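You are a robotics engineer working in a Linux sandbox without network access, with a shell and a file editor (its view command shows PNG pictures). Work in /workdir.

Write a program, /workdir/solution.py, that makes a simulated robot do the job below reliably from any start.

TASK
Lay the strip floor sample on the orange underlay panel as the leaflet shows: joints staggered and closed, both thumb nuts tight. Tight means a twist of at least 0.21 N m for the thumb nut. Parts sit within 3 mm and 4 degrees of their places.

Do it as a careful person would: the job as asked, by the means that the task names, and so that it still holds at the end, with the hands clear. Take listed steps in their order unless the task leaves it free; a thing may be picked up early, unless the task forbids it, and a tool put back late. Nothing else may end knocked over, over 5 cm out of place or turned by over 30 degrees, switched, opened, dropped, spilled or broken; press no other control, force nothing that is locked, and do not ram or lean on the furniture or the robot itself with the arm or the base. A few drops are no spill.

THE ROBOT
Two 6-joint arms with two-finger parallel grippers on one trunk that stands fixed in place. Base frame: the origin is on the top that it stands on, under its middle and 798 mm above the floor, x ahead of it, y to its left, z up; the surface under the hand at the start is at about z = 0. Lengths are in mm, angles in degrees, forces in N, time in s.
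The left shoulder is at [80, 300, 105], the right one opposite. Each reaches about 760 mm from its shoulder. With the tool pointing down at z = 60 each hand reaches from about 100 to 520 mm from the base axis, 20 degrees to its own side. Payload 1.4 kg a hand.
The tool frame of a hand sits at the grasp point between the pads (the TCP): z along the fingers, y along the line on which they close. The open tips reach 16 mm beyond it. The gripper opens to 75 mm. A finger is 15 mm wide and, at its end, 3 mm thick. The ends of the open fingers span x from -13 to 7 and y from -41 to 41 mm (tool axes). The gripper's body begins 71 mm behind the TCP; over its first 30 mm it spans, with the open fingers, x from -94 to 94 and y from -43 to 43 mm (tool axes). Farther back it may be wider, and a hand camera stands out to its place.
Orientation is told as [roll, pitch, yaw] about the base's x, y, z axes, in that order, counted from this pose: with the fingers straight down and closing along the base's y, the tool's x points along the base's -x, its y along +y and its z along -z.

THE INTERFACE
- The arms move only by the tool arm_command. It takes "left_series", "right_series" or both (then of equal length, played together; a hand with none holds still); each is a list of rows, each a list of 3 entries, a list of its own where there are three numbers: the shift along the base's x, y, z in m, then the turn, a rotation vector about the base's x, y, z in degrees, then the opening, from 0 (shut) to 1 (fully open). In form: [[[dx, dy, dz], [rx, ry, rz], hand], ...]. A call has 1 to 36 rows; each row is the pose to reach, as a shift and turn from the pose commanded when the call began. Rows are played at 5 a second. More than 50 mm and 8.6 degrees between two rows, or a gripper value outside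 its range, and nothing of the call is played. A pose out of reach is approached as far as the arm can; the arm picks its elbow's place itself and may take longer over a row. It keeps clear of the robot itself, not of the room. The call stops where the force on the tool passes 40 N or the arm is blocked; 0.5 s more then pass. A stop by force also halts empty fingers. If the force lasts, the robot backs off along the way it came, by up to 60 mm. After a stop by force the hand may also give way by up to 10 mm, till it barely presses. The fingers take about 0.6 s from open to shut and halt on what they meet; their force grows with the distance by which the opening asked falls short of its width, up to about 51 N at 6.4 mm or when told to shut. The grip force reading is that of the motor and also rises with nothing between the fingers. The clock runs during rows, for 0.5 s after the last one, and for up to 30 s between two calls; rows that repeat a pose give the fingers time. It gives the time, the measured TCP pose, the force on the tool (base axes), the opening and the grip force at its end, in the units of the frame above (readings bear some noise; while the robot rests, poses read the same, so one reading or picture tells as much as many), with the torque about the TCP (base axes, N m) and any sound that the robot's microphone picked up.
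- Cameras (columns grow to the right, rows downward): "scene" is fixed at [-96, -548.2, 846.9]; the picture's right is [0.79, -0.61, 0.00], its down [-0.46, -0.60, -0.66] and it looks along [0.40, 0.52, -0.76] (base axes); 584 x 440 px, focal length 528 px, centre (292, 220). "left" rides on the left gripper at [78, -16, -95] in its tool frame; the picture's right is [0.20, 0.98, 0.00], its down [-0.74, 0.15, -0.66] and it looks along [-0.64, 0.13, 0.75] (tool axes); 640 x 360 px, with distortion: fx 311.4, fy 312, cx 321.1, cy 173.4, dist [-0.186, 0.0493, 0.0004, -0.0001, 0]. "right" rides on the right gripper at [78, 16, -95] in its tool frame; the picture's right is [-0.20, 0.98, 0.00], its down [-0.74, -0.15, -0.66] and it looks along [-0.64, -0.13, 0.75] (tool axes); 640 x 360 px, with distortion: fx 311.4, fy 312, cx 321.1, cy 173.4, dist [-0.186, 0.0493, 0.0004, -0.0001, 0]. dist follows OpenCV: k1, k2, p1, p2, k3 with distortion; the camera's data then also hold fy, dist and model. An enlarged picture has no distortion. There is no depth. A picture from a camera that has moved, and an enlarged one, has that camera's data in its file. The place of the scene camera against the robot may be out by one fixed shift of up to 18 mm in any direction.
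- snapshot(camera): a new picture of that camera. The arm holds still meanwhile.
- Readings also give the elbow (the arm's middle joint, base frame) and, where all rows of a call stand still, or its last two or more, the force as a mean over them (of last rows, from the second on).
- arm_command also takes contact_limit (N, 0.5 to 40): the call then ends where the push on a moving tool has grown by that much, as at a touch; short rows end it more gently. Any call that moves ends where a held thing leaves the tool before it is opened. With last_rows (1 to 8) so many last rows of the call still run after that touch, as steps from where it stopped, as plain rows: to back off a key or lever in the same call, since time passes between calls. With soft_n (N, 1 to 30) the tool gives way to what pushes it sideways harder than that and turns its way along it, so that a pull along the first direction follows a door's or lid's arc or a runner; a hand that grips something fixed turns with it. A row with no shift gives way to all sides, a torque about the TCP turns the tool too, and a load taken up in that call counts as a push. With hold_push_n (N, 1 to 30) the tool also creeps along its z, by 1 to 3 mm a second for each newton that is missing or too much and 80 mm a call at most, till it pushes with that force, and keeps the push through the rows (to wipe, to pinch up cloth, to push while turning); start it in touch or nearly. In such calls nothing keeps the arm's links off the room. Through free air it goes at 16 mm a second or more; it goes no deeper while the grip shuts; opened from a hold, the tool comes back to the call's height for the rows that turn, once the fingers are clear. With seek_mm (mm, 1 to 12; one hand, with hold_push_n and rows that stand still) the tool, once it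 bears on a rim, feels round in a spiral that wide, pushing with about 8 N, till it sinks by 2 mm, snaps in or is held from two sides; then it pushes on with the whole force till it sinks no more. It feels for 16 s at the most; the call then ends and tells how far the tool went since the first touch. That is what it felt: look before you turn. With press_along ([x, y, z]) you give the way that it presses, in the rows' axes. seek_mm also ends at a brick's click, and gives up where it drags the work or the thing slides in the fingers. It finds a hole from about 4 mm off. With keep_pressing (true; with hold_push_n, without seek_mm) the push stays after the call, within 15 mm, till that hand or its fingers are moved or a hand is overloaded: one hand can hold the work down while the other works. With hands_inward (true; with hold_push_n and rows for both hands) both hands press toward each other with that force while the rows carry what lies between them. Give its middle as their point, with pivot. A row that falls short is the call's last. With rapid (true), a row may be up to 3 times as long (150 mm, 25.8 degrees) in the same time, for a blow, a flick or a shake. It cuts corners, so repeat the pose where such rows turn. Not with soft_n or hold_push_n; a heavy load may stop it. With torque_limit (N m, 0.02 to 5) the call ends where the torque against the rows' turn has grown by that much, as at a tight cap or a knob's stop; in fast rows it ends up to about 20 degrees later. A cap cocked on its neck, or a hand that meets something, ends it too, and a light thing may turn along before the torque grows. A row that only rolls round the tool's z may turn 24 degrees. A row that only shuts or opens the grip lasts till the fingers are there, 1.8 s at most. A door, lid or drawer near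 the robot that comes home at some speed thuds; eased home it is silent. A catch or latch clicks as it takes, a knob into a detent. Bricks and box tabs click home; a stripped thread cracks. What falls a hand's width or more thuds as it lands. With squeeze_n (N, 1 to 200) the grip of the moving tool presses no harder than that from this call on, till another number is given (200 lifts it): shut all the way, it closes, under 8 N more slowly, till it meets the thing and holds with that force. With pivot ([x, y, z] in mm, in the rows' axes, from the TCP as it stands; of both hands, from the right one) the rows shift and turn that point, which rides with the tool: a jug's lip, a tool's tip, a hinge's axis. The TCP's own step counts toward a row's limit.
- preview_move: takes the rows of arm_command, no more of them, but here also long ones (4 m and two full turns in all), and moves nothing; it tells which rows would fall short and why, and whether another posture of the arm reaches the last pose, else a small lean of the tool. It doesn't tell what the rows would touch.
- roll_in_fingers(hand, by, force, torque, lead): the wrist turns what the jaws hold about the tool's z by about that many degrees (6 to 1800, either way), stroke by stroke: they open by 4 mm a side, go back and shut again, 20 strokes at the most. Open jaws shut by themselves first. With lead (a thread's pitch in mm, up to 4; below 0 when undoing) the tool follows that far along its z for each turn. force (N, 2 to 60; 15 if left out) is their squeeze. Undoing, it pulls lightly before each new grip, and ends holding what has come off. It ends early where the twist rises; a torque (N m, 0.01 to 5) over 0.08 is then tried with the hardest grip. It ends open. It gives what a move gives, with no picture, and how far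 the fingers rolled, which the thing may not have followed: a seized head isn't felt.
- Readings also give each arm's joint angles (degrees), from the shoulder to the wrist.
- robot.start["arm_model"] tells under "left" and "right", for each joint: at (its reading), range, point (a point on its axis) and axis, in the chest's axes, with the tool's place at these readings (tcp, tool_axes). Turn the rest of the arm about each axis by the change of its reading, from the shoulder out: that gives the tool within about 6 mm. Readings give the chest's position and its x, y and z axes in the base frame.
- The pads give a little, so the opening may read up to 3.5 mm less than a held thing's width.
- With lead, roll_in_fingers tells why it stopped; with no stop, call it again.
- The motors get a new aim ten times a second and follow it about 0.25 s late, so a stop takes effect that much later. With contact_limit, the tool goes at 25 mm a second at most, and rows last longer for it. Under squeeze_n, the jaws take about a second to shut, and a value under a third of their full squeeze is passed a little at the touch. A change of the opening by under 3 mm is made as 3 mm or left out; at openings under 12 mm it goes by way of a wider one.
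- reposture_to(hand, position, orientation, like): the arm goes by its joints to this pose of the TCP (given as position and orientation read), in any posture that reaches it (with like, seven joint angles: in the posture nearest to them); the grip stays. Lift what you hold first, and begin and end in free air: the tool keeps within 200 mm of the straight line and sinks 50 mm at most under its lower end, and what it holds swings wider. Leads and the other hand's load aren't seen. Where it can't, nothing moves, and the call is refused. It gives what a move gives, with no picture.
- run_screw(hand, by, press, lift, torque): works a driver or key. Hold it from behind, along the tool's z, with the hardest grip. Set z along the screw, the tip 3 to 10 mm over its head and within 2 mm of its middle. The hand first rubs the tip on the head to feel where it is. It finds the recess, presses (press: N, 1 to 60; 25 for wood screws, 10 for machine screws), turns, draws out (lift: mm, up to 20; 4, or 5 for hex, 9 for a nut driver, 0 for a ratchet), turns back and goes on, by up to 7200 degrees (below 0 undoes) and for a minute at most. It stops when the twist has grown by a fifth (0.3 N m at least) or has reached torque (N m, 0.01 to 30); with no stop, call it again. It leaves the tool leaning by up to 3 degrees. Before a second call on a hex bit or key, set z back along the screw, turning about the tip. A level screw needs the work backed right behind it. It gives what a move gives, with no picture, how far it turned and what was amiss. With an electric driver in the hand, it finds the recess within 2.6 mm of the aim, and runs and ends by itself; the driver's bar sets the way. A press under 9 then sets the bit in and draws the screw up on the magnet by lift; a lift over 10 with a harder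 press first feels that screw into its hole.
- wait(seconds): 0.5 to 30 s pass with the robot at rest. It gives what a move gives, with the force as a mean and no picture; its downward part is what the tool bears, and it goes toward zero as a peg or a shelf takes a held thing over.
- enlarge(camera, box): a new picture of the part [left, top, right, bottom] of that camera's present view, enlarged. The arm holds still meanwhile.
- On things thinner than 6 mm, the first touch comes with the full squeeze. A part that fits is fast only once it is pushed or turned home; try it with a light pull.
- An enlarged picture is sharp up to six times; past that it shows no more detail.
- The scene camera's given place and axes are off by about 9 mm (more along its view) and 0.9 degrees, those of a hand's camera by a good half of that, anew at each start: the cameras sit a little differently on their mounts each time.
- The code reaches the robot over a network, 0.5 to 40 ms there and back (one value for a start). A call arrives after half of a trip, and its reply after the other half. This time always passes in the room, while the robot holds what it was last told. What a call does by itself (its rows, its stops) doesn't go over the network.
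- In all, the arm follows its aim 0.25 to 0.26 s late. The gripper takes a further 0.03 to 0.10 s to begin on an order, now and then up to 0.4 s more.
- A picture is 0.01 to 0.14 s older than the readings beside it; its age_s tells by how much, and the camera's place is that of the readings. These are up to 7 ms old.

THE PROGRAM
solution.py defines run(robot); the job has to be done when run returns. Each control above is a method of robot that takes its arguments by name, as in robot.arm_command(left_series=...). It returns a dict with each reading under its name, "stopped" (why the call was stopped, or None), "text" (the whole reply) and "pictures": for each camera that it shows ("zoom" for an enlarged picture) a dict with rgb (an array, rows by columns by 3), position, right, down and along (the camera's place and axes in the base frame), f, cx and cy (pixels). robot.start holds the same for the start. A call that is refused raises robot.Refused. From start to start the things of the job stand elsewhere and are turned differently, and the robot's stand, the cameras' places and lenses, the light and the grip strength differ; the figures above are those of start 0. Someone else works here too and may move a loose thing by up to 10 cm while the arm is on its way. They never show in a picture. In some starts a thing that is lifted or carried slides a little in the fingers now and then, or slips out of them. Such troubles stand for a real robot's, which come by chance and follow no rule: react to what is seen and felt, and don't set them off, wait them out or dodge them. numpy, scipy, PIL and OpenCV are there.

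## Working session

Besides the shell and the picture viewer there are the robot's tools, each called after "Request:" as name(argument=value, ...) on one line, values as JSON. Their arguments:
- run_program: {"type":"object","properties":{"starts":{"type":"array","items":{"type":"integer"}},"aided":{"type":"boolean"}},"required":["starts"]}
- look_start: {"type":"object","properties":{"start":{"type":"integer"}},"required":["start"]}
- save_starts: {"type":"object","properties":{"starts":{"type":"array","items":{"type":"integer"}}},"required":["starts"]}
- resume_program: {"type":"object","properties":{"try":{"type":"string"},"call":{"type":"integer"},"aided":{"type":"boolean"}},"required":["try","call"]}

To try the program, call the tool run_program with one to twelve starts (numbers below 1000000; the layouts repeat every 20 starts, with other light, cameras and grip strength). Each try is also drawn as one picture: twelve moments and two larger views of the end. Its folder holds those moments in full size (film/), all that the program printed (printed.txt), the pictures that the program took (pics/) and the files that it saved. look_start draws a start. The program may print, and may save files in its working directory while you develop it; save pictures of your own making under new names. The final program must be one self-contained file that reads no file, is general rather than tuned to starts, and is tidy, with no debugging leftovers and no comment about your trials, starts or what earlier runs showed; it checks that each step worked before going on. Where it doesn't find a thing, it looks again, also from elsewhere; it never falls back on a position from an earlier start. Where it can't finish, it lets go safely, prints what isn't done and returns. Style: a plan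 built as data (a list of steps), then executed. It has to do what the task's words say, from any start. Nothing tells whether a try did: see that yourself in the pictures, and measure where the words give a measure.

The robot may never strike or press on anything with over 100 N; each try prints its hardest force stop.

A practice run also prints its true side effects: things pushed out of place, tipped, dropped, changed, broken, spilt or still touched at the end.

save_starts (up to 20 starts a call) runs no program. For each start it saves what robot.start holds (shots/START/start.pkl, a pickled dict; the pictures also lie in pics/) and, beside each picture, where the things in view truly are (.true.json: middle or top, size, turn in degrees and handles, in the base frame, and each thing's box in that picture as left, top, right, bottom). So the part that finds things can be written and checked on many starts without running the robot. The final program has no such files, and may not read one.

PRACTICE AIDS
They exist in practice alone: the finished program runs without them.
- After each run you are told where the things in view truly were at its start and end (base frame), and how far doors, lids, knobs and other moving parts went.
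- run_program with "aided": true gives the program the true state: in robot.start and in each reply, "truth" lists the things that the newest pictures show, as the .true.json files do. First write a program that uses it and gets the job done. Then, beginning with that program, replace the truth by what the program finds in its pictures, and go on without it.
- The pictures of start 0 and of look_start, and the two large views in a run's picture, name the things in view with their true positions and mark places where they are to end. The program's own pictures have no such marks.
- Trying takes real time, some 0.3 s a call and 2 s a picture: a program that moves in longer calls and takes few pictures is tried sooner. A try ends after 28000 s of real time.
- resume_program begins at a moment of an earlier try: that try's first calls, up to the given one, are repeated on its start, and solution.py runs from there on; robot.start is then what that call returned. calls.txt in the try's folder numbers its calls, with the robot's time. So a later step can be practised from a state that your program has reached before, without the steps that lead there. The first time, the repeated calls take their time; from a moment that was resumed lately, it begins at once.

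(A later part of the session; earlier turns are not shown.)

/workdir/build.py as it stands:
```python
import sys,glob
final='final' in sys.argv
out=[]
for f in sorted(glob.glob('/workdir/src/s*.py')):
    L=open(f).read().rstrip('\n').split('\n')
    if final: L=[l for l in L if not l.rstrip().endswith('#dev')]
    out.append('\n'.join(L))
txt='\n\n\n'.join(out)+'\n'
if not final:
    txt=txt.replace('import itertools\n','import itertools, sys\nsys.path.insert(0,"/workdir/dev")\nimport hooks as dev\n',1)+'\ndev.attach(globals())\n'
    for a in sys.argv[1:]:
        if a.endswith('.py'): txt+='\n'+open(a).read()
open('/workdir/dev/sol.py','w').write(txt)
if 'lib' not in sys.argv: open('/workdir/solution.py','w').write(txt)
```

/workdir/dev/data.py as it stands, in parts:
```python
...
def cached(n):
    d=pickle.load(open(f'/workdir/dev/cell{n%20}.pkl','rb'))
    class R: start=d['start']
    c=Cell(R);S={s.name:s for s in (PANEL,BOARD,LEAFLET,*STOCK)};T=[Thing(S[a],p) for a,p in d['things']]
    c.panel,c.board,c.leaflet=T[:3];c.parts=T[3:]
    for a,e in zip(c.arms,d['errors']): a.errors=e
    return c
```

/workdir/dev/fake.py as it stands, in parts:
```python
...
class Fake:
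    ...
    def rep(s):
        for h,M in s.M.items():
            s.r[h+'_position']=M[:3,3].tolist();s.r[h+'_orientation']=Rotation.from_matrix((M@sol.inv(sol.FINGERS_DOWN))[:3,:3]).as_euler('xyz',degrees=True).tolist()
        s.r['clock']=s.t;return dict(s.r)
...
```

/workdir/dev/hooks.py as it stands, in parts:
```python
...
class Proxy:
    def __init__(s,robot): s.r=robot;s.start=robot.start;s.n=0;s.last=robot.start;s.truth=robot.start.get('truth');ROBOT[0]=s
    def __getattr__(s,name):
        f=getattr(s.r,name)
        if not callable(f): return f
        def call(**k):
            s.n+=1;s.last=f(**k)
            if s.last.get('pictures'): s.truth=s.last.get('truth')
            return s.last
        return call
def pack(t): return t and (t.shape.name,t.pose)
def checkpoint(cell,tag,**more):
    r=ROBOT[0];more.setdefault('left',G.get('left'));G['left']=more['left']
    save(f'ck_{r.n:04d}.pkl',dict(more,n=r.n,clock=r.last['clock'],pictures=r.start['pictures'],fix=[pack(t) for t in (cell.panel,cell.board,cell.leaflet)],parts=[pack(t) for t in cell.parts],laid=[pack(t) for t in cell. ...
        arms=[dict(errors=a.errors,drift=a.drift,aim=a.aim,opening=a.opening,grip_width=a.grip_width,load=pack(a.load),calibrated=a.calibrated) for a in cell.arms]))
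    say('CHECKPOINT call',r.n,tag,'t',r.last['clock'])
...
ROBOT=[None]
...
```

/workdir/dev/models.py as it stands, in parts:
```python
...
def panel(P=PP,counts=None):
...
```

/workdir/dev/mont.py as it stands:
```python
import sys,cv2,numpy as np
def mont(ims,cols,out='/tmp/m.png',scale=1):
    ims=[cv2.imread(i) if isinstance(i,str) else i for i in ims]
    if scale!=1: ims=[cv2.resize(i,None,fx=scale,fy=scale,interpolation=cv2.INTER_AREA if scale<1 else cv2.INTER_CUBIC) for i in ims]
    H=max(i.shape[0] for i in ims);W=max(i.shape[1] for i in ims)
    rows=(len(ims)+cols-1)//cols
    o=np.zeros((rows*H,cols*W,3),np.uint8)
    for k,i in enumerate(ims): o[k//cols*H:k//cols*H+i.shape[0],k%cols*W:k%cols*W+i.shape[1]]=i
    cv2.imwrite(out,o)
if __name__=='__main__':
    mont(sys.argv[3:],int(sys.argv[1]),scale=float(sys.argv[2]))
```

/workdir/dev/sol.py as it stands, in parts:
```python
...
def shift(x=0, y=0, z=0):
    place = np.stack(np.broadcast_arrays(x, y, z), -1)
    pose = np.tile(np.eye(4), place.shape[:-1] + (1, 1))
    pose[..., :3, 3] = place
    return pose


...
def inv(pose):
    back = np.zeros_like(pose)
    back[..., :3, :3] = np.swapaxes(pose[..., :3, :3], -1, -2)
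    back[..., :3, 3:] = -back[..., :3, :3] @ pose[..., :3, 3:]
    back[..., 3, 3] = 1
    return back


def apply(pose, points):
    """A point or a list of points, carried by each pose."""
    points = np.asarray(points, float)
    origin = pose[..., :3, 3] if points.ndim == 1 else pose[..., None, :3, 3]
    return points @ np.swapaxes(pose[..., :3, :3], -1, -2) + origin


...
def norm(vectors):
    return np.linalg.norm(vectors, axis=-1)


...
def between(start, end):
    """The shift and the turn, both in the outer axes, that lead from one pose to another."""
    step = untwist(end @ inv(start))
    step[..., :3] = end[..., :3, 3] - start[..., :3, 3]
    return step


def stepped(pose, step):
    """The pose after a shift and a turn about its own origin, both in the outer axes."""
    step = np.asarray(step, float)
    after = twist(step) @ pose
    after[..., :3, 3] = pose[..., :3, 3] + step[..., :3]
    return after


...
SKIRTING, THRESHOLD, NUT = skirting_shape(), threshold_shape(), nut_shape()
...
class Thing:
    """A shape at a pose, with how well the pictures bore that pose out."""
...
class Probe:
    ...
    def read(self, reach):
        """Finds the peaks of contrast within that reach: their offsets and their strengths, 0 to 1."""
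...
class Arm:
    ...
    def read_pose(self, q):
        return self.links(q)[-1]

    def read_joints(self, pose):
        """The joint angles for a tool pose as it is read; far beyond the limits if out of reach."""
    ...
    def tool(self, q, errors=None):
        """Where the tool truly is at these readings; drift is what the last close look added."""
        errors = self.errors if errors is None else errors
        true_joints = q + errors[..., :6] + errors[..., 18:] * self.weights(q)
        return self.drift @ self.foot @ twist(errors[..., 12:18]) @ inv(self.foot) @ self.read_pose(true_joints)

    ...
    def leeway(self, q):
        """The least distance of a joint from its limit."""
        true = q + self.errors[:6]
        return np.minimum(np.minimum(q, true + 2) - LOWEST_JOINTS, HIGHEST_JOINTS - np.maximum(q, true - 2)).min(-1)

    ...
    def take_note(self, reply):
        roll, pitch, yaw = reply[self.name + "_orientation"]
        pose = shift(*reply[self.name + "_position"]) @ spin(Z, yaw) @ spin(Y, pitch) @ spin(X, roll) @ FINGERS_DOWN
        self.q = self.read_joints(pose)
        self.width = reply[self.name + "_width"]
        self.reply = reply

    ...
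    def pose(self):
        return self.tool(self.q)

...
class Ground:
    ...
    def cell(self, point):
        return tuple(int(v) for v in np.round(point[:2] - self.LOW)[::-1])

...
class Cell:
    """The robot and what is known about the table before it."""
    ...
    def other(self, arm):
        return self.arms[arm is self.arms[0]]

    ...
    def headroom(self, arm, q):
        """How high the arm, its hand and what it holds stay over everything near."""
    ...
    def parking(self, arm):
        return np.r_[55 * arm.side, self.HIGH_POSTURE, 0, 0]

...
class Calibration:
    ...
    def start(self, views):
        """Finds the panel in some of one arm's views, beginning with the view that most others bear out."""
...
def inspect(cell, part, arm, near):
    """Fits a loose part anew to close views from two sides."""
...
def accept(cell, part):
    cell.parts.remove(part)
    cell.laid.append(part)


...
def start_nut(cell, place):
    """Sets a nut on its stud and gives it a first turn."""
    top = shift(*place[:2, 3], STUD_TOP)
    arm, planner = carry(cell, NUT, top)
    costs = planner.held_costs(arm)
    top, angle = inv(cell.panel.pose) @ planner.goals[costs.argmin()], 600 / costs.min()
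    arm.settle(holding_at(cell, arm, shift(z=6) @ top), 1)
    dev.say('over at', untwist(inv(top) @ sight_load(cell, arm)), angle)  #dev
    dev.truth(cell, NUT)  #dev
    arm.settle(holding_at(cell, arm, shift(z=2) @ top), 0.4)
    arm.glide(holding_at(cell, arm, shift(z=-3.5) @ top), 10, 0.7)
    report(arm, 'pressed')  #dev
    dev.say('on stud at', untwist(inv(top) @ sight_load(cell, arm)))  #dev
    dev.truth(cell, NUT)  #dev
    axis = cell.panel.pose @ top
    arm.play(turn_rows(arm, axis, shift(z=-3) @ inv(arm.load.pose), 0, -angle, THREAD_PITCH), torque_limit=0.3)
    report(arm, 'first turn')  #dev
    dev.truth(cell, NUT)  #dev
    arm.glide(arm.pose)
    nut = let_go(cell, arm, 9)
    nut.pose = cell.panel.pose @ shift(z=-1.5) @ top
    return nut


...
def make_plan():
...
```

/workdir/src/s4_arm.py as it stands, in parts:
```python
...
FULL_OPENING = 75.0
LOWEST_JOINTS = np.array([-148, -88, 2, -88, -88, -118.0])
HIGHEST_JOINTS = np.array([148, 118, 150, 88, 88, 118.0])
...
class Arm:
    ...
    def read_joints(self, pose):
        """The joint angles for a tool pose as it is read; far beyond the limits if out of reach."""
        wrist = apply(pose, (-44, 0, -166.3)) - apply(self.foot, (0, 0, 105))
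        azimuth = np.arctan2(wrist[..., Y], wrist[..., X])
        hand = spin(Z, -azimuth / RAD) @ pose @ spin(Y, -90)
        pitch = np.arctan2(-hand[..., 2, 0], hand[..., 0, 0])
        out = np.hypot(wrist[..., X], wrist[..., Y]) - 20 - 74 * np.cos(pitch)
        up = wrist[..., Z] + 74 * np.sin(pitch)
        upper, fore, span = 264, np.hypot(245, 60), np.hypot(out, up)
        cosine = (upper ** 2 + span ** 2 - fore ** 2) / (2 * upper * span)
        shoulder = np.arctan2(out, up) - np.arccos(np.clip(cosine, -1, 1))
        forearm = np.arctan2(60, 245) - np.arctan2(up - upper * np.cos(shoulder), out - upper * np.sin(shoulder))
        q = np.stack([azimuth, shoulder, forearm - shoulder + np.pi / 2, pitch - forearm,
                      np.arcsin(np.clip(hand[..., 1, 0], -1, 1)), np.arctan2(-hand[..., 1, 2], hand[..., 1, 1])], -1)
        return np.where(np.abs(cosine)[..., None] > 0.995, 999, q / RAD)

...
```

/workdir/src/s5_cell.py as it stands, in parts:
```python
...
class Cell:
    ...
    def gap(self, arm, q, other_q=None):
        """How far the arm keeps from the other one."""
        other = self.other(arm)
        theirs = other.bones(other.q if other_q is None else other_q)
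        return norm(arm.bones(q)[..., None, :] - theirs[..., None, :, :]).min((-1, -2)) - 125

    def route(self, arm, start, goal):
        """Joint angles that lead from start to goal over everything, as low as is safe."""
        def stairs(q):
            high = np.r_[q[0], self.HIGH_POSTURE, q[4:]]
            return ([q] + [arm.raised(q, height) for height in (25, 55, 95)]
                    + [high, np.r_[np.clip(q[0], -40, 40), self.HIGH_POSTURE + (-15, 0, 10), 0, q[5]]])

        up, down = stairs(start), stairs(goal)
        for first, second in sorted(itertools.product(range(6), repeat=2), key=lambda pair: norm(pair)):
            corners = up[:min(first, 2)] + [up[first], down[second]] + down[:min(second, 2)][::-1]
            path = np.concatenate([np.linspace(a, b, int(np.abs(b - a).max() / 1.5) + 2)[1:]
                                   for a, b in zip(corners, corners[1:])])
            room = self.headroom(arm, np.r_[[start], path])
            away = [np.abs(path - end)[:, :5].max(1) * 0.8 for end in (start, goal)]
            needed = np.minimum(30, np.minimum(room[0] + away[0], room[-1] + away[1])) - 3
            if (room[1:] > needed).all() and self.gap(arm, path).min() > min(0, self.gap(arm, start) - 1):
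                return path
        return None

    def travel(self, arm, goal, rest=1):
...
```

```bash
cd /workdir && cat > dev/dry.py <<'E'
# dry run of the plan: perfect kinematics, stubbed vision
import sys,os,time,traceback
os.makedirs('/tmp/dry',exist_ok=True)
from data import *
import sol
os.chdir('/tmp/dry')
from fake import Fake
class Dry(Fake):
    class Refused(Exception): pass
    def __init__(s,cell):
        s.start=cell.robot.start;s.r=dict(s.start);s.t=100;s.cell=cell;s.n=0;s.pics=0;s.turn=0;s.prev=None
        s.M={a.name:a.read_pose(cell.parking(a)) for a in cell.arms}
        for a in cell.arms: a.robot=s;a.aim=cell.parking(a);a.take_note(s.rep());a.calibrated=True
        cell.robot=s
    def arm_command(s,**k):
        s.n+=1;stopped=None
        for a in s.cell.arms:
            R=k.get(a.name+'_series')
            if not R: continue
            assert 1<=len(R)<=36 and all(0<=r[2]<=1 for r in R)
            P=[s.M[a.name]]+[stepped(s.M[a.name],np.r_[np.array(r[0])*1000,r[1]]) for r in R]
            d=between(np.array(P[:-1]),np.array(P[1:]));f=3 if k.get('rapid') else 1
            assert norm(d[:,:3]).max()<50*f and norm(d[:,3:]).max()<8.6*f,d
            if 'torque_limit' in k:
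                i=int((s.turn+np.cumsum(-d[:,5])<2800).sum());s.turn+=-d[:i,5].sum()
                if i<len(R): stopped='torque';P=P[:i+1]
            s.M[a.name]=P[-1];s.t+=len(R)*.2+.5
            w=R[-1][2]*75;T=a.tool(a.read_joints(P[-1]))
            if a.load: w=max(w,a.grip_width-.8)
            else:
                for p in s.cell.parts:
                    l=apply(inv(p.pose)@T,(0,0,12))
                    if (l>p.shape.low-3).all() and (l<p.shape.high+3).all() and s.r[a.name+'_width']>15:
                        w=max(w,28.7 if p.shape is NUT else np.abs((inv(p.pose)@T)[:3,1]).round()@(p.shape.high-p.shape.low)-.8)
                o=s.cell.other(a)
                if o.load and norm(o.pose[:3,3]-T[:3,3])<200: w=max(w,21)
            s.r[a.name+'_width']=w
        if len(s.cell.laid)!=s.prev: s.prev=len(s.cell.laid);s.turn=0
        return dict(s.rep(),stopped=stopped)
    def snapshot(s,camera): s.pics+=1;return s.start
def fit(thing,views,spread,others=(),effort=1):
    thing.score,thing.ends,thing.seen=.9,[.9,.9],100
    if thing.shape is NUT and rb.turn>2600 and (inv(c.panel.pose)@thing.pose)[2,3]>38: thing.pose=shift(z=40.2-(inv(c.panel.pose)@thing.pose)[2,3])@thing.pose
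    return thing
sol.fit=fit;sol.look_again=lambda thing,*a: fit(Thing(thing.shape,thing.pose),0,0)
def stock(cell,views=()): cell.sure=True
sol.take_stock=stock
V='-v' in sys.argv
def say(*a):
    if V or a[0] in('TROUBLE',) or (a[0]=='move' and a[4]) or a[0]=='strokes': print('  ',*a[:3 if a[0]=='strokes' else 5 if a[0]=='move' and not V else 99])
dev.say=say;dev.note=dev.truth=dev.checkpoint=dev.motion=lambda *a,**k:0
skip=[int(a[2:]) for a in sys.argv if a.startswith('-s')]
for n in [int(a) for a in sys.argv[1:] if a.isdigit()]:
    c=cached(n);c.sure=True;rb=Dry(c);t=time.time();print('layout',n)
    for i,step in enumerate(make_plan()):
        if skip and i<skip[0]:
            p=[p for p in c.parts if p.shape is step.shape][0];p.pose=c.panel.pose@step.place;accept(c,p);continue
        try: step.action(c,step.shape,step.place)
        except Trouble as e:
            print('   FAIL',step.name,e)
            if V: traceback.print_exc()
            held=[a for a in c.arms if a.load]
            for a in held: c.parts.append(a.load);a.load=None
            P=[p for p in c.parts if p.shape is step.shape]
            if P: p=P[-1];p.pose=c.panel.pose@step.place;accept(c,p)
    print('   calls',rb.n,'pics',rb.pics,'t',round(rb.t),'cpu',round(time.time()-t))
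E
cd dev && export OMP_NUM_THREADS=1 OPENBLAS_NUM_THREADS=1 && (python3 dry.py 0 1 2 3 4 5 6 7 > /tmp/a.txt 2>&1 & python3 dry.py 8 9 10 11 12 13 14 15 > /tmp/b.txt 2>&1; wait); cat /tmp/a.txt /tmp/b.txt
```

```text
layout 0
   strokes left 225.0
   move thumb nut left 22.1 True
   move thumb nut left 22.1 True
   strokes right 225.0
   calls 372 pics 94 t 1025 cpu 12
layout 1
   move short strip right 12.5 True
   move short strip right 12.5 True
   strokes right 225.0
   strokes right 225.0
   calls 374 pics 94 t 1037 cpu 12
layout 2
   FAIL row 1, right strip no free way for the right arm
   move skirting left 16.7 True
   move skirting left 16.7 True
   strokes left 225.0
   strokes right 225.0
   calls 358 pics 91 t 1004 cpu 12
layout 3
   move skirting left 11.2 True
   move skirting left 11.2 True
   strokes right 225.0
   strokes left 225.0
   calls 370 pics 94 t 1036 cpu 13
layout 4
   FAIL row 1, left strip the right arm didn't get through
   FAIL row 1, right strip no free way for the right arm
   FAIL row 2, left strip no free way for the right arm
   FAIL row 2, right strip the right arm can't get out of the way
   FAIL row 3, left strip the right arm can't get out of the way
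   FAIL row 3, right strip no free way for the right arm
   move short strip right 13.8 True
   FAIL row 4, left strip no free way for the right arm
   FAIL row 4, right strip the right arm can't get out of the way
   FAIL skirting the right arm can't get out of the way
   FAIL threshold bar no free way for the right arm
   FAIL left thumb nut the right arm can't get out of the way
   FAIL right thumb nut no free way for the right arm
   calls 2 pics 1 t 109 cpu 13
layout 5
   FAIL left thumb nut the right arm didn't get through
   FAIL right thumb nut no free way for the right arm
   calls 200 pics 63 t 485 cpu 11
layout 6
   FAIL row 1, left strip the right arm didn't get through
   FAIL row 1, right strip no free way for the right arm
   FAIL row 2, left strip no free way for the right arm
   FAIL row 2, right strip no free way for the right arm
   FAIL row 3, left strip the right arm can't get out of the way
   FAIL row 3, right strip no free way for the right arm
   FAIL row 4, left strip no free way for the right arm
   FAIL row 4, right strip the right arm can't get out of the way
   move skirting left 12.5 True
   FAIL skirting the right arm can't get out of the way
   FAIL threshold bar no free way for the right arm
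   FAIL left thumb nut the right arm can't get out of the way
   FAIL right thumb nut the right arm can't get out of the way
   calls 2 pics 1 t 107 cpu 13
layout 7
   move long strip left 11.9 True
   move long strip left 11.9 True
   FAIL skirting the left arm didn't get through
   FAIL threshold bar the left arm can't get out of the way
   FAIL left thumb nut the left arm can't get out of the way
   FAIL right thumb nut no free way for the left arm
   calls 194 pics 58 t 481 cpu 14
layout 8
   move short strip left 14.6 True
   FAIL row 4, left strip the left arm didn't get through
   FAIL row 4, right strip no free way for the left arm
   move skirting left 11.7 True
   FAIL skirting no free way for the left arm
   FAIL threshold bar the left arm can't get out of the way
   FAIL left thumb nut no free way for the left arm
   FAIL right thumb nut no free way for the left arm
   calls 125 pics 36 t 354 cpu 11
layout 9
   move long strip left 13.3 True
   move long strip left 13.3 True
   move skirting None inf True
   FAIL skirting no grip reaches the skirting
   strokes right 225.0
   strokes right 225.0
   calls 357 pics 87 t 992 cpu 12
layout 10
   move threshold bar right 13.1 True
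   move threshold bar right 13.1 True
   strokes right 225.0
   move thumb nut left 18.3 True
   move thumb nut left 18.3 True
   strokes left 210.0
   calls 389 pics 98 t 1058 cpu 15
layout 11
   move threshold bar right 11.8 True
   move threshold bar right 11.8 True
   strokes left 225.0
   strokes right 225.0
   calls 370 pics 94 t 1012 cpu 14
layout 12
   move short strip right 13.1 True
   move short strip right 13.1 True
   move short strip right 17.2 True
   move short strip right 17.2 True
   move short strip left 15.1 True
   move short strip left 15.1 True
   move short strip left 14.9 True
   move short strip left 14.9 True
   move short strip left 14.9 True
   move short strip left 14.9 True
   move short strip left 14.9 True
   FAIL row 4, left strip the short strip can't be brought to its place
   move long strip right 15.9 True
   move long strip right 15.9 True
   FAIL row 4, right strip no free way for the right arm
   move skirting left 10.6 True
   move skirting left 10.6 True
   move threshold bar right 14.2 True
   move threshold bar right 14.2 True
   strokes right 105.0
   strokes left 105.0
   calls 554 pics 124 t 1274 cpu 18
layout 13
   FAIL row 2, left strip the left arm didn't get through
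   FAIL row 2, right strip no free way for the left arm
   FAIL row 3, left strip no free way for the left arm
   FAIL row 3, right strip no free way for the left arm
   FAIL row 4, left strip no free way for the left arm
   FAIL row 4, right strip no free way for the left arm
   FAIL skirting no free way for the left arm
   FAIL threshold bar no free way for the left arm
   FAIL left thumb nut no free way for the left arm
   FAIL right thumb nut no free way for the left arm
   calls 42 pics 12 t 179 cpu 11
layout 14
   FAIL row 2, right strip the right arm didn't get through
   FAIL row 3, left strip the right arm can't get out of the way
   FAIL row 3, right strip no free way for the right arm
   FAIL row 4, left strip no free way for the right arm
   FAIL row 4, right strip the right arm can't get out of the way
   move skirting None inf True
   FAIL skirting no grip reaches the skirting
   move threshold bar right 12.6 True
   FAIL threshold bar no free way for the right arm
   FAIL left thumb nut no free way for the right arm
   FAIL right thumb nut the right arm can't get out of the way
   calls 63 pics 18 t 215 cpu 12
layout 15
   move long strip left 13.2 True
   move long strip left 13.2 True
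   move short strip right 13.5 True
   move short strip right 13.5 True
   move short strip None inf True
   FAIL row 4, left strip the right arm didn't get through
   move long strip left 14.4 True
   FAIL row 4, right strip the right arm can't get out of the way
   FAIL skirting the right arm can't get out of the way
   move threshold bar right 14.4 True
   FAIL threshold bar no free way for the right arm
   FAIL left thumb nut the right arm can't get out of the way
   FAIL right thumb nut no free way for the right arm
   calls 147 pics 44 t 387 cpu 14
```

```bash
cd /workdir/dev && export OMP_NUM_THREADS=1 OPENBLAS_NUM_THREADS=1 && cat > q2.py <<'E'
import sys,sol,numpy as np
T=sol.Cell.travel
def travel(s,arm,goal,rest=1):
    q0=arm.q
    try: T(s,arm,goal,rest)
    except sol.Trouble as e:
        import inspect
        print('TRAVEL',e,[f.function for f in inspect.stack()[1:4]],q0,goal,arm.q,arm.leeway(goal),s.headroom(arm,q0),s.headroom(arm,goal));raise SystemExit
sol.Cell.travel=travel
exec(open('/workdir/dev/dry.py').read())
E
for n in 2 4 5 6 7 8 12 13 14 15; do python3 q2.py $n | grep TRAVEL; done
```

```text
TRAVEL no free way for the right arm ['carry', 'set_strip_down', 'lay_strip'] [-27.22  11.74 111.71  62.11   6.1   92.28] [-0.86 33.16 69.46 83.4   6.37 91.08] [-27.22  11.74 111.71  62.11   6.1   92.28] 4.600851424688457 18.985597306628456 21.601303660500776
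TRAVEL the right arm didn't get through ['look_at', 'inspect', 'fetch'] [ 74.65  48.65  34.3   74.42   3.28 -82.67] [76.81 56.22 23.7  83.36 -9.51 -4.76] [999. 999. 999. 999. 999. 999.] 4.6392901815941485 73.0684360789997 64.10044921263629
TRAVEL the right arm didn't get through ['look_at', 'inspect', 'fetch'] [-33.46  49.9   42.95  78.77   8.12  30.43] [-32.67  71.14  10.54  78.45  17.13  48.84] [999. 999. 999. 999. 999. 999.] 8.538091409832386 53.908817740385274 33.19014217525894
TRAVEL the right arm didn't get through ['look_at', 'inspect', 'fetch'] [ 54.3   54.63  32.21  80.53   5.42 -35.02] [56.12 55.15 17.52 82.08 19.39  9.18] [999. 999. 999. 999. 999. 999.] 5.921865822156619 38.93304165280891 98.32534121798649
TRAVEL the left arm didn't get through ['look_at', 'sight_laid', 'lay_on_pins'] [-29.23  51.25  33.99  71.3  -29.08  56.26] [-31.55  44.36  24.57  80.71 -20.19  -8.79] [999. 999. 999. 999. 999. 999.] 7.292379344438629 43.79688766726832 117.282158876875
TRAVEL the left arm didn't get through ['look_at', 'inspect', 'fetch'] [55.   -8.   88.   62.   -0.   83.55] [-75.22  63.16  20.77  73.73  25.6    0.93] [999. 999. 999. 999. 999. 999.] 14.268615634044139 183.65649903357763 26.494124053380425
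TRAVEL no free way for the right arm ['take', 'fetch', 'carry'] [ 67.37  55.31  33.78  82.   -16.33   7.7 ] [77.53 57.36 35.07 65.36 -5.45 -8.95] [ 67.37  55.31  33.78  82.   -16.33   7.7 ] 22.64019972776083 31.294191543540393 20.53308617272809
TRAVEL the left arm didn't get through ['look_at', 'inspect', 'fetch'] [-22.1   12.06  84.26  72.54  -4.58 -98.57] [-54.46  63.89  18.22  65.13  -0.01 -56.08] [999. 999. 999. 999. 999. 999.] 16.217950323964278 112.0681641968811 31.434141849616168
TRAVEL the right arm didn't get through ['look_at', 'inspect', 'fetch'] [ 46.59  24.84  67.41  82.81  -3.92 -52.24] [59.74 62.54 14.04 81.34 14.17 35.37] [999. 999. 999. 999. 999. 999.] 6.659771832931611 102.2755344333134 50.75291414192243
TRAVEL the right arm didn't get through ['push', 'draw_nearer', 'fetch'] [ 37.51  23.41  64.99  84.2   -5.6  -66.97] [  1.87  65.54  24.85  74.09   2.88 -92.59] [999. 999. 999. 999. 999. 999.] 13.912388092663178 116.77640453959413 13.080293489199647
```

```bash
cd /workdir && python3 - <<'E'
def sub(f,a,b,n=1):
    s=open(f).read(); assert s.count(a)>=1,(f,a); open(f,'w').write(s.replace(a,b,n))
sub('src/s4_arm.py','[-148, -88, 2, -88','[-148, -88, 22, -88')
sub('src/s4_arm.py','np.abs(cosine)[..., None] > 0.995, 999','np.abs(cosine)[..., None] > 1, 999')
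sub('src/s5_cell.py','''        up, down = stairs(start), stairs(goal)
''','''        up, down, best = stairs(start), stairs(goal), (-0.01, None)
''')
sub('src/s5_cell.py','''            room = self.headroom(arm, np.r_[[start], path])
            away = [np.abs(path - end)[:, :5].max(1) * 0.8 for end in (start, goal)]
            needed = np.minimum(30, np.minimum(room[0] + away[0], room[-1] + away[1])) - 3
            if (room[1:] > needed).all() and self.gap(arm, path).min() > min(0, self.gap(arm, start) - 1):
                return path
        return None
''','''            if self.gap(arm, path).min() > min(0, self.gap(arm, start) - 1):
                room = self.headroom(arm, np.r_[[start], path])
                away = [np.abs(path - end)[:, :5].max(1) * 0.8 for end in (start, goal)]
                wanted = np.minimum(30, np.minimum(room[0] + away[0], room[-1] + away[1])) - 3
                share = np.where(room[1:] > wanted, 1, room[1:] / np.maximum(wanted, 1)).min()
                best = max(best, (share - norm((first, second)) / 200, path), key=lambda option: option[0])
                if share == 1:
                    return path
        return best[1] if best[0] > 0.25 else None
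''')
E
python3 build.py && cd dev && export OMP_NUM_THREADS=1 OPENBLAS_NUM_THREADS=1 && (python3 dry.py 0 1 2 3 4 5 6 7 > /tmp/a.txt 2>&1 & python3 dry.py 8 9 10 11 12 13 14 15 > /tmp/b.txt 2>&1; wait); cat /tmp/a.txt /tmp/b.txt | uniq
```

```text
layout 0
   strokes left 225.0
   move thumb nut left 22.1 True
   strokes right 225.0
   calls 372 pics 94 t 1025 cpu 13
layout 1
   move short strip right 12.5 True
   strokes right 225.0
   calls 374 pics 94 t 1037 cpu 12
layout 2
   move skirting left 16.7 True
   strokes left 225.0
   strokes right 225.0
   calls 372 pics 94 t 1024 cpu 12
layout 3
   move skirting left 11.2 True
   strokes right 225.0
   strokes left 225.0
   calls 370 pics 94 t 1036 cpu 13
layout 4
   move short strip right 14.0 True
   strokes left 135.0
   strokes left 225.0
   calls 415 pics 98 t 1083 cpu 12
layout 5
   strokes right 225.0
   calls 362 pics 90 t 994 cpu 12
layout 6
   move short strip right 13.4 True
   move long strip left 12.2 True
   move skirting left 12.5 True
   strokes left 225.0
   move thumb nut right 17.0 True
   strokes right 225.0
   calls 410 pics 106 t 1110 cpu 15
layout 7
   move long strip left 11.9 True
   strokes right 225.0
   calls 374 pics 94 t 1028 cpu 13
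layout 8
   move short strip left 14.8 True
   FAIL row 4, left strip no free way for the left arm
   move skirting left 11.7 True
   strokes left 225.0
   move thumb nut None inf True
   FAIL right thumb nut no grip reaches the thumb nut
   calls 275 pics 76 t 751 cpu 12
layout 9
   move long strip left 13.3 True
   move skirting None inf True
   FAIL skirting no grip reaches the skirting
   strokes right 225.0
   calls 357 pics 87 t 991 cpu 11
layout 10
   move threshold bar right 13.1 True
   strokes right 225.0
   move thumb nut left 18.7 True
   strokes left 210.0
   calls 389 pics 98 t 1058 cpu 14
layout 11
   move threshold bar right 11.8 True
   strokes left 225.0
   strokes right 225.0
   calls 370 pics 94 t 1012 cpu 14
layout 12
   move short strip right 13.1 True
   move short strip right 17.2 True
   move short strip left 15.1 True
   move short strip left 14.9 True
   FAIL row 4, left strip the short strip can't be brought to its place
   move long strip right 16.1 True
   FAIL row 4, right strip no free way for the right arm
   move skirting left 10.6 True
   move threshold bar right 14.2 True
   strokes right 105.0
   FAIL left thumb nut no free way for the right arm
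   strokes left 105.0
   calls 430 pics 113 t 1009 cpu 18
layout 13
   move short strip right 14.2 True
   strokes left 225.0
   move thumb nut left 22.3 True
   strokes left 225.0
   calls 377 pics 98 t 1023 cpu 14
layout 14
   move short strip right 14.3 True
   move skirting None inf True
   FAIL skirting no grip reaches the skirting
   move threshold bar right 13.2 True
   strokes right 225.0
   calls 371 pics 91 t 1025 cpu 13
layout 15
   move long strip left 13.2 True
   move short strip right 13.5 True
   move short strip None inf True
   FAIL row 4, left strip the short strip had to be drawn nearer
   move long strip left 14.3 True
   move threshold bar right 14.4 True
   strokes left 225.0
   strokes right 225.0
   calls 390 pics 100 t 1069 cpu 14
```

```bash
cd /workdir && python3 build.py
```

```text
(no output)
```

Request:
run_program(starts=[120,125,123,122], aided=true)

```text
start 120: the program crashed; ended at 107 s after 63 calls; force stops 0; side effects: none; picture: runs/014_start120/film.png
truly, at the start (base frame, mm): underlay panel middle [327.0, 56.0, 36.0], turned -89.0 degrees; long floor strip middle [186.0, 276.0, 18.0], turned -70.0 degrees; short floor strip middle [143.0, -49.0, 18.0], turned -64.0 degrees; short floor strip middle [293.0, -339.0, 16.0], turned -92.0 degrees; long floor strip middle [288.0, 291.0, 18.0], turned -90.0 degrees; long floor strip middle [370.0, 293.0, 18.0], turned -89.0 degrees; short floor strip middle [208.0, -180.0, 18.0], turned -100.0 degrees; short floor strip middle [408.0, -213.0, 18.0], turned -151.0 degrees; long floor strip middle [480.0, 312.0, 18.0], turned 0.0 degrees; skirting board middle [306.0, 404.0, 34.0], turned 1.0 degrees; threshold bar middle [494.0, -332.0, 15.0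], turned 178.0 degrees; thumb nut middle [518.0, 395.0, 12.0], turned -25.0 degrees; blue work board middle [328.0, 56.0, 5.0], turned -89.0 degrees; strip floor leaflet middle [676.0, 124.0, 133.0], turned -87.0 degrees; spirit level middle [630.0, -515.0, 26.0], turned 0.0 degrees
truly, at the end (base frame, mm): underlay panel middle [327.0, 56.0, 36.0], turned -89.0 degrees; long floor strip middle [186.0, 276.0, 18.0], turned -70.0 degrees; short floor strip middle [143.0, -49.0, 18.0], turned -64.0 degrees; short floor strip middle [293.0, -339.0, 16.0], turned -92.0 degrees; long floor strip middle [288.0, 291.0, 18.0], turned -90.0 degrees; long floor strip middle [370.0, 293.0, 18.0], turned -89.0 degrees; short floor strip middle [208.0, -180.0, 18.0], turned -100.0 degrees; short floor strip middle [408.0, -213.0, 18.0], turned -151.0 degrees; long floor strip middle [480.0, 312.0, 18.0], turned 0.0 degrees; skirting board middle [306.0, 404.0, 34.0], turned 1.0 degrees; threshold bar middle [494.0, -332.0, 15.0], turned 178.0 degrees; thumb nut middle [518.0, 395.0, 12.0], turned -25.0 degrees; thumb nut middle [517.0, -205.0, 16.0], turned -82.0 degrees; blue work board middle [328.0, 56.0, 5.0], turned -89.0 degrees; spirit level middle [630.0, -515.0, 26.0], turned 0.0 degrees
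Traceback (most recent call last):
  File "solution.py", line 2157, in run
    dev.checkpoint(cell, plan[0].name, left=len(plan))  #dev
    ~~~~~~~~~~~~~~^^^^^^^^^^^^^^^^^^^^^^^^^^^^^^^^^^^^
  File "/workdir/dev/hooks.py", line 20, in checkpoint
    save(f'ck_{r.n:04d}.pkl',dict(more,n=r.n,clock=r.last['clock'],pictures=r.start['pictures'],fix=[pack(t) for t in (cell.panel,cell.board,cell.leaflet)],parts=[pack(t) for t in cell.parts],laid=[pack(t) for t in cell.laid],
                                                   ~~~~~~^^^^^^^^^
KeyError: 'clock'

During handling of the above exception, another exception occurred:

Traceback (most recent call last):
  File "solution.py", line 2161, in run
    except (Trouble, robot.Refused) as trouble:
TypeError: catching classes that do not inherit from BaseException is not allowed

start 125: the program crashed; ended at 104 s after 63 calls; force stops 0; side effects: none; picture: runs/014_start125/film.png
truly, at the start (base frame, mm): underlay panel middle [330.0, -132.0, 36.0], turned -89.0 degrees; long floor strip middle [161.0, 72.0, 18.0], turned 156.0 degrees; short floor strip middle [179.0, -340.0, 18.0], turned 118.0 degrees; short floor strip middle [299.0, -343.0, 18.0], turned -88.0 degrees; long floor strip middle [292.0, 104.0, 18.0], turned -90.0 degrees; long floor strip middle [374.0, 105.0, 18.0], turned -89.0 degrees; short floor strip middle [381.0, -342.0, 18.0], turned -88.0 degrees; short floor strip middle [462.0, -341.0, 18.0], turned -89.0 degrees; long floor strip middle [521.0, 214.0, 17.0], turned -4.0 degrees; skirting board middle [310.0, 217.0, 34.0], turned 1.0 degrees; threshold bar middle [342.0, -526.0, 17.0], turned -71.0 degrees; thumb nut middle [524.0, 152.0, 12.0], turned 2.0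 degrees; thumb nut middle [496.0, -500.0, 16.0], turned 95.0 degrees; blue work board middle [331.0, -132.0, 5.0], turned -89.0 degrees; strip floor leaflet middle [674.0, -157.0, 133.0], turned -84.0 degrees
truly, at the end (base frame, mm): underlay panel middle [330.0, -132.0, 36.0], turned -89.0 degrees; long floor strip middle [161.0, 72.0, 18.0], turned 156.0 degrees; short floor strip middle [179.0, -340.0, 18.0], turned 118.0 degrees; short floor strip middle [299.0, -343.0, 18.0], turned -88.0 degrees; long floor strip middle [292.0, 104.0, 18.0], turned -90.0 degrees; long floor strip middle [374.0, 105.0, 18.0], turned -89.0 degrees; short floor strip middle [381.0, -342.0, 18.0], turned -88.0 degrees; short floor strip middle [462.0, -341.0, 18.0], turned -89.0 degrees; long floor strip middle [521.0, 214.0, 17.0], turned -4.0 degrees; skirting board middle [310.0, 217.0, 34.0], turned 1.0 degrees; threshold bar middle [342.0, -526.0, 17.0], turned -71.0 degrees; thumb nut middle [524.0, 152.0, 12.0], turned 2.0 degrees; thumb nut middle [496.0, -500.0, 16.0], turned 95.0 degrees; blue work board middle [331.0, -132.0, 5.0], turned -89.0 degrees; strip floor leaflet middle [674.0, -157.0, 133.0], turned -84.0 degrees; spirit level middle [630.0, -715.0, 26.0], turned 0.0 degrees
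Traceback (most recent call last):
  File "solution.py", line 2157, in run
    dev.checkpoint(cell, plan[0].name, left=len(plan))  #dev
    ~~~~~~~~~~~~~~^^^^^^^^^^^^^^^^^^^^^^^^^^^^^^^^^^^^
  File "/workdir/dev/hooks.py", line 20, in checkpoint
    save(f'ck_{r.n:04d}.pkl',dict(more,n=r.n,clock=r.last['clock'],pictures=r.start['pictures'],fix=[pack(t) for t in (cell.panel,cell.board,cell.leaflet)],parts=[pack(t) for t in cell.parts],laid=[pack(t) for t in cell.laid],
                                                   ~~~~~~^^^^^^^^^
KeyError: 'clock'

During handling of the above exception, another exception occurred:

Traceback (most recent call last):
  File "solution.py", line 2161, in run
    except (Trouble, robot.Refused) as trouble:
TypeError: catching classes that do not inherit from BaseException is not allowed

start 123: the program crashed; ended at 104 s after 63 calls; force stops 0; side effects: none; picture: runs/014_start123/film.png
truly, at the start (base frame, mm): underlay panel middle [302.0, 16.0, 36.0], turned 79.0 degrees; long floor strip middle [203.0, 269.0, 18.0], turned 6.0 degrees; short floor strip middle [296.0, -377.0, 16.0], turned 4.0 degrees; short floor strip middle [214.0, -192.0, 18.0], turned 105.0 degrees; long floor strip middle [345.0, 247.0, 18.0], turned -97.0 degrees; long floor strip middle [426.0, 239.0, 18.0], turned -96.0 degrees; short floor strip middle [383.0, -206.0, 18.0], turned -94.0 degrees; short floor strip middle [465.0, -214.0, 18.0], turned -96.0 degrees; long floor strip middle [508.0, 231.0, 18.0], turned -94.0 degrees; skirting board middle [376.0, 358.0, 34.0], turned -6.0 degrees; threshold bar middle [312.0, -304.0, 18.0], turned -6.0 degrees; thumb nut middle [561.0, 368.0, 16.0], turned -68.0 degrees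; thumb nut middle [425.0, -387.0, 12.0], turned -141.0 degrees; blue work board middle [357.0, 9.0, 5.0], turned -96.0 degrees; spirit level middle [680.0, -565.0, 26.0], turned 0.0 degrees; strip floor leaflet middle [725.0, -33.0, 133.0], turned -90.0 degrees
truly, at the end (base frame, mm): underlay panel middle [302.0, 16.0, 36.0], turned 79.0 degrees; long floor strip middle [203.0, 269.0, 18.0], turned 6.0 degrees; short floor strip middle [296.0, -377.0, 16.0], turned 4.0 degrees; short floor strip middle [214.0, -192.0, 18.0], turned 105.0 degrees; long floor strip middle [345.0, 247.0, 18.0], turned -97.0 degrees; long floor strip middle [426.0, 239.0, 18.0], turned -96.0 degrees; short floor strip middle [383.0, -206.0, 18.0], turned -94.0 degrees; short floor strip middle [465.0, -214.0, 18.0], turned -96.0 degrees; long floor strip middle [508.0, 231.0, 18.0], turned -94.0 degrees; skirting board middle [376.0, 358.0, 34.0], turned -6.0 degrees; threshold bar middle [312.0, -304.0, 18.0], turned -6.0 degrees; thumb nut middle [561.0, 368.0, 16.0], turned -68.0 degrees; thumb nut middle [425.0, -387.0, 12.0], turned -141.0 degrees; blue work board middle [357.0, 9.0, 5.0], turned -96.0 degrees; spirit level middle [680.0, -565.0, 26.0], turned 0.0 degrees
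Traceback (most recent call last):
  File "solution.py", line 2157, in run
    dev.checkpoint(cell, plan[0].name, left=len(plan))  #dev
    ~~~~~~~~~~~~~~^^^^^^^^^^^^^^^^^^^^^^^^^^^^^^^^^^^^
  File "/workdir/dev/hooks.py", line 20, in checkpoint
    save(f'ck_{r.n:04d}.pkl',dict(more,n=r.n,clock=r.last['clock'],pictures=r.start['pictures'],fix=[pack(t) for t in (cell.panel,cell.board,cell.leaflet)],parts=[pack(t) for t in cell.parts],laid=[pack(t) for t in cell.laid],
                                                   ~~~~~~^^^^^^^^^
KeyError: 'clock'

During handling of the above exception, another exception occurred:

Traceback (most recent call last):
  File "solution.py", line 2161, in run
    except (Trouble, robot.Refused) as trouble:
TypeError: catching classes that do not inherit from BaseException is not allowed

start 122: the program crashed; ended at 102 s after 63 calls; force stops 0; side effects: none; picture: runs/014_start122/film.png
truly, at the start (base frame, mm): underlay panel middle [385.0, -168.0, 36.0], turned -90.0 degrees; long floor strip middle [244.0, 66.0, 18.0], turned 133.0 degrees; short floor strip middle [342.0, -385.0, 18.0], turned -118.0 degrees; short floor strip middle [191.0, -245.0, 17.0], turned -111.0 degrees; long floor strip middle [351.0, 68.0, 18.0], turned -91.0 degrees; long floor strip middle [433.0, 68.0, 18.0], turned -90.0 degrees; short floor strip middle [431.0, -379.0, 18.0], turned -89.0 degrees; short floor strip middle [513.0, -379.0, 18.0], turned -90.0 degrees; long floor strip middle [515.0, 67.0, 18.0], turned -89.0 degrees; skirting board middle [372.0, 181.0, 34.0], turned 0.0 degrees; threshold bar middle [384.0, -523.0, 18.0], turned -18.0 degrees; thumb nut middle [482.0, 247.0, 7.0], turned 125.0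 degrees; thumb nut middle [555.0, -545.0, 16.0], turned -85.0 degrees; blue work board middle [385.0, -168.0, 5.0], turned -90.0 degrees; strip floor leaflet middle [730.0, -183.0, 133.0], turned -84.0 degrees
truly, at the end (base frame, mm): underlay panel middle [385.0, -168.0, 36.0], turned -90.0 degrees; long floor strip middle [244.0, 66.0, 18.0], turned 133.0 degrees; short floor strip middle [342.0, -385.0, 18.0], turned -118.0 degrees; short floor strip middle [191.0, -245.0, 17.0], turned -111.0 degrees; long floor strip middle [351.0, 68.0, 18.0], turned -91.0 degrees; long floor strip middle [433.0, 68.0, 18.0], turned -90.0 degrees; short floor strip middle [431.0, -379.0, 18.0], turned -89.0 degrees; short floor strip middle [513.0, -379.0, 18.0], turned -90.0 degrees; long floor strip middle [515.0, 67.0, 18.0], turned -89.0 degrees; skirting board middle [372.0, 181.0, 34.0], turned 0.0 degrees; threshold bar middle [384.0, -523.0, 18.0], turned -18.0 degrees; thumb nut middle [482.0, 247.0, 7.0], turned 125.0 degrees; thumb nut middle [555.0, -545.0, 16.0], turned -85.0 degrees; blue work board middle [385.0, -168.0, 5.0], turned -90.0 degrees
Traceback (most recent call last):
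  File "solution.py", line 2157, in run
    dev.checkpoint(cell, plan[0].name, left=len(plan))  #dev
    ~~~~~~~~~~~~~~^^^^^^^^^^^^^^^^^^^^^^^^^^^^^^^^^^^^
  File "/workdir/dev/hooks.py", line 20, in checkpoint
    save(f'ck_{r.n:04d}.pkl',dict(more,n=r.n,clock=r.last['clock'],pictures=r.start['pictures'],fix=[pack(t) for t in (cell.panel,cell.board,cell.leaflet)],parts=[pack(t) for t in cell.parts],laid=[pack(t) for t in cell.laid],
                                                   ~~~~~~^^^^^^^^^
KeyError: 'clock'

During handling of the above exception, another exception occurred:

Traceback (most recent call last):
  File "solution.py", line 2161, in run
    except (Trouble, robot.Refused) as trouble:
TypeError: catching classes that do not inherit from BaseException is not allowed
```

```bash
cd /workdir && python3 - <<'E'
s=open('dev/hooks.py').read()
s=s.replace("if not callable(f): return f","if not callable(f) or name=='Refused': return f")
s=s.replace("s.n+=1;s.last=f(**k)","s.n+=1;s.last=f(**k);s.clock=s.last.get('clock',s.clock)")
s=s.replace("s.n=0;s.last=robot.start;","s.n=0;s.last=robot.start;s.clock=robot.start.get('clock',0);")
s=s.replace("r.last['clock']","r.clock")
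s=s.replace("def checkpoint(cell,tag,**more):\n    r=ROBOT[0];","def checkpoint(cell,tag,**more):\n    r=ROBOT[0]\n    if 'clock' not in r.last: r.wait(seconds=0.5)\n    ")
open('dev/hooks.py','w').write(s)
E
sed -n 5,24p dev/hooks.py | cut -c1-150; python3 build.py; rm -rf runs/014*
```

```text
    G['g']=g;survey=g['survey']
    g['survey']=lambda cell: resume(cell) or survey(cell)
class Proxy:
    def __init__(s,robot): s.r=robot;s.start=robot.start;s.n=0;s.last=robot.start;s.clock=robot.start.get('clock',0);s.truth=robot.start.get('truth');
    def __getattr__(s,name):
        f=getattr(s.r,name)
        if not callable(f) or name=='Refused': return f
        def call(**k):
            s.n+=1;s.last=f(**k);s.clock=s.last.get('clock',s.clock)
            if s.last.get('pictures'): s.truth=s.last.get('truth')
            return s.last
        return call
def pack(t): return t and (t.shape.name,t.pose)
def checkpoint(cell,tag,**more):
    r=ROBOT[0]
    if 'clock' not in r.last: r.wait(seconds=0.5)
    more.setdefault('left',G.get('left'));G['left']=more['left']
    save(f'ck_{r.n:04d}.pkl',dict(more,n=r.n,clock=r.clock,pictures=r.start['pictures'],fix=[pack(t) for t in (cell.panel,cell.board,cell.leaflet)],pa
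        arms=[dict(errors=a.errors,drift=a.drift,aim=a.aim,opening=a.opening,grip_width=a.grip_width,load=pack(a.load),calibrated=a.calibrated) for a 
    say('CHECKPOINT call',r.n,tag,'t',r.clock)
```

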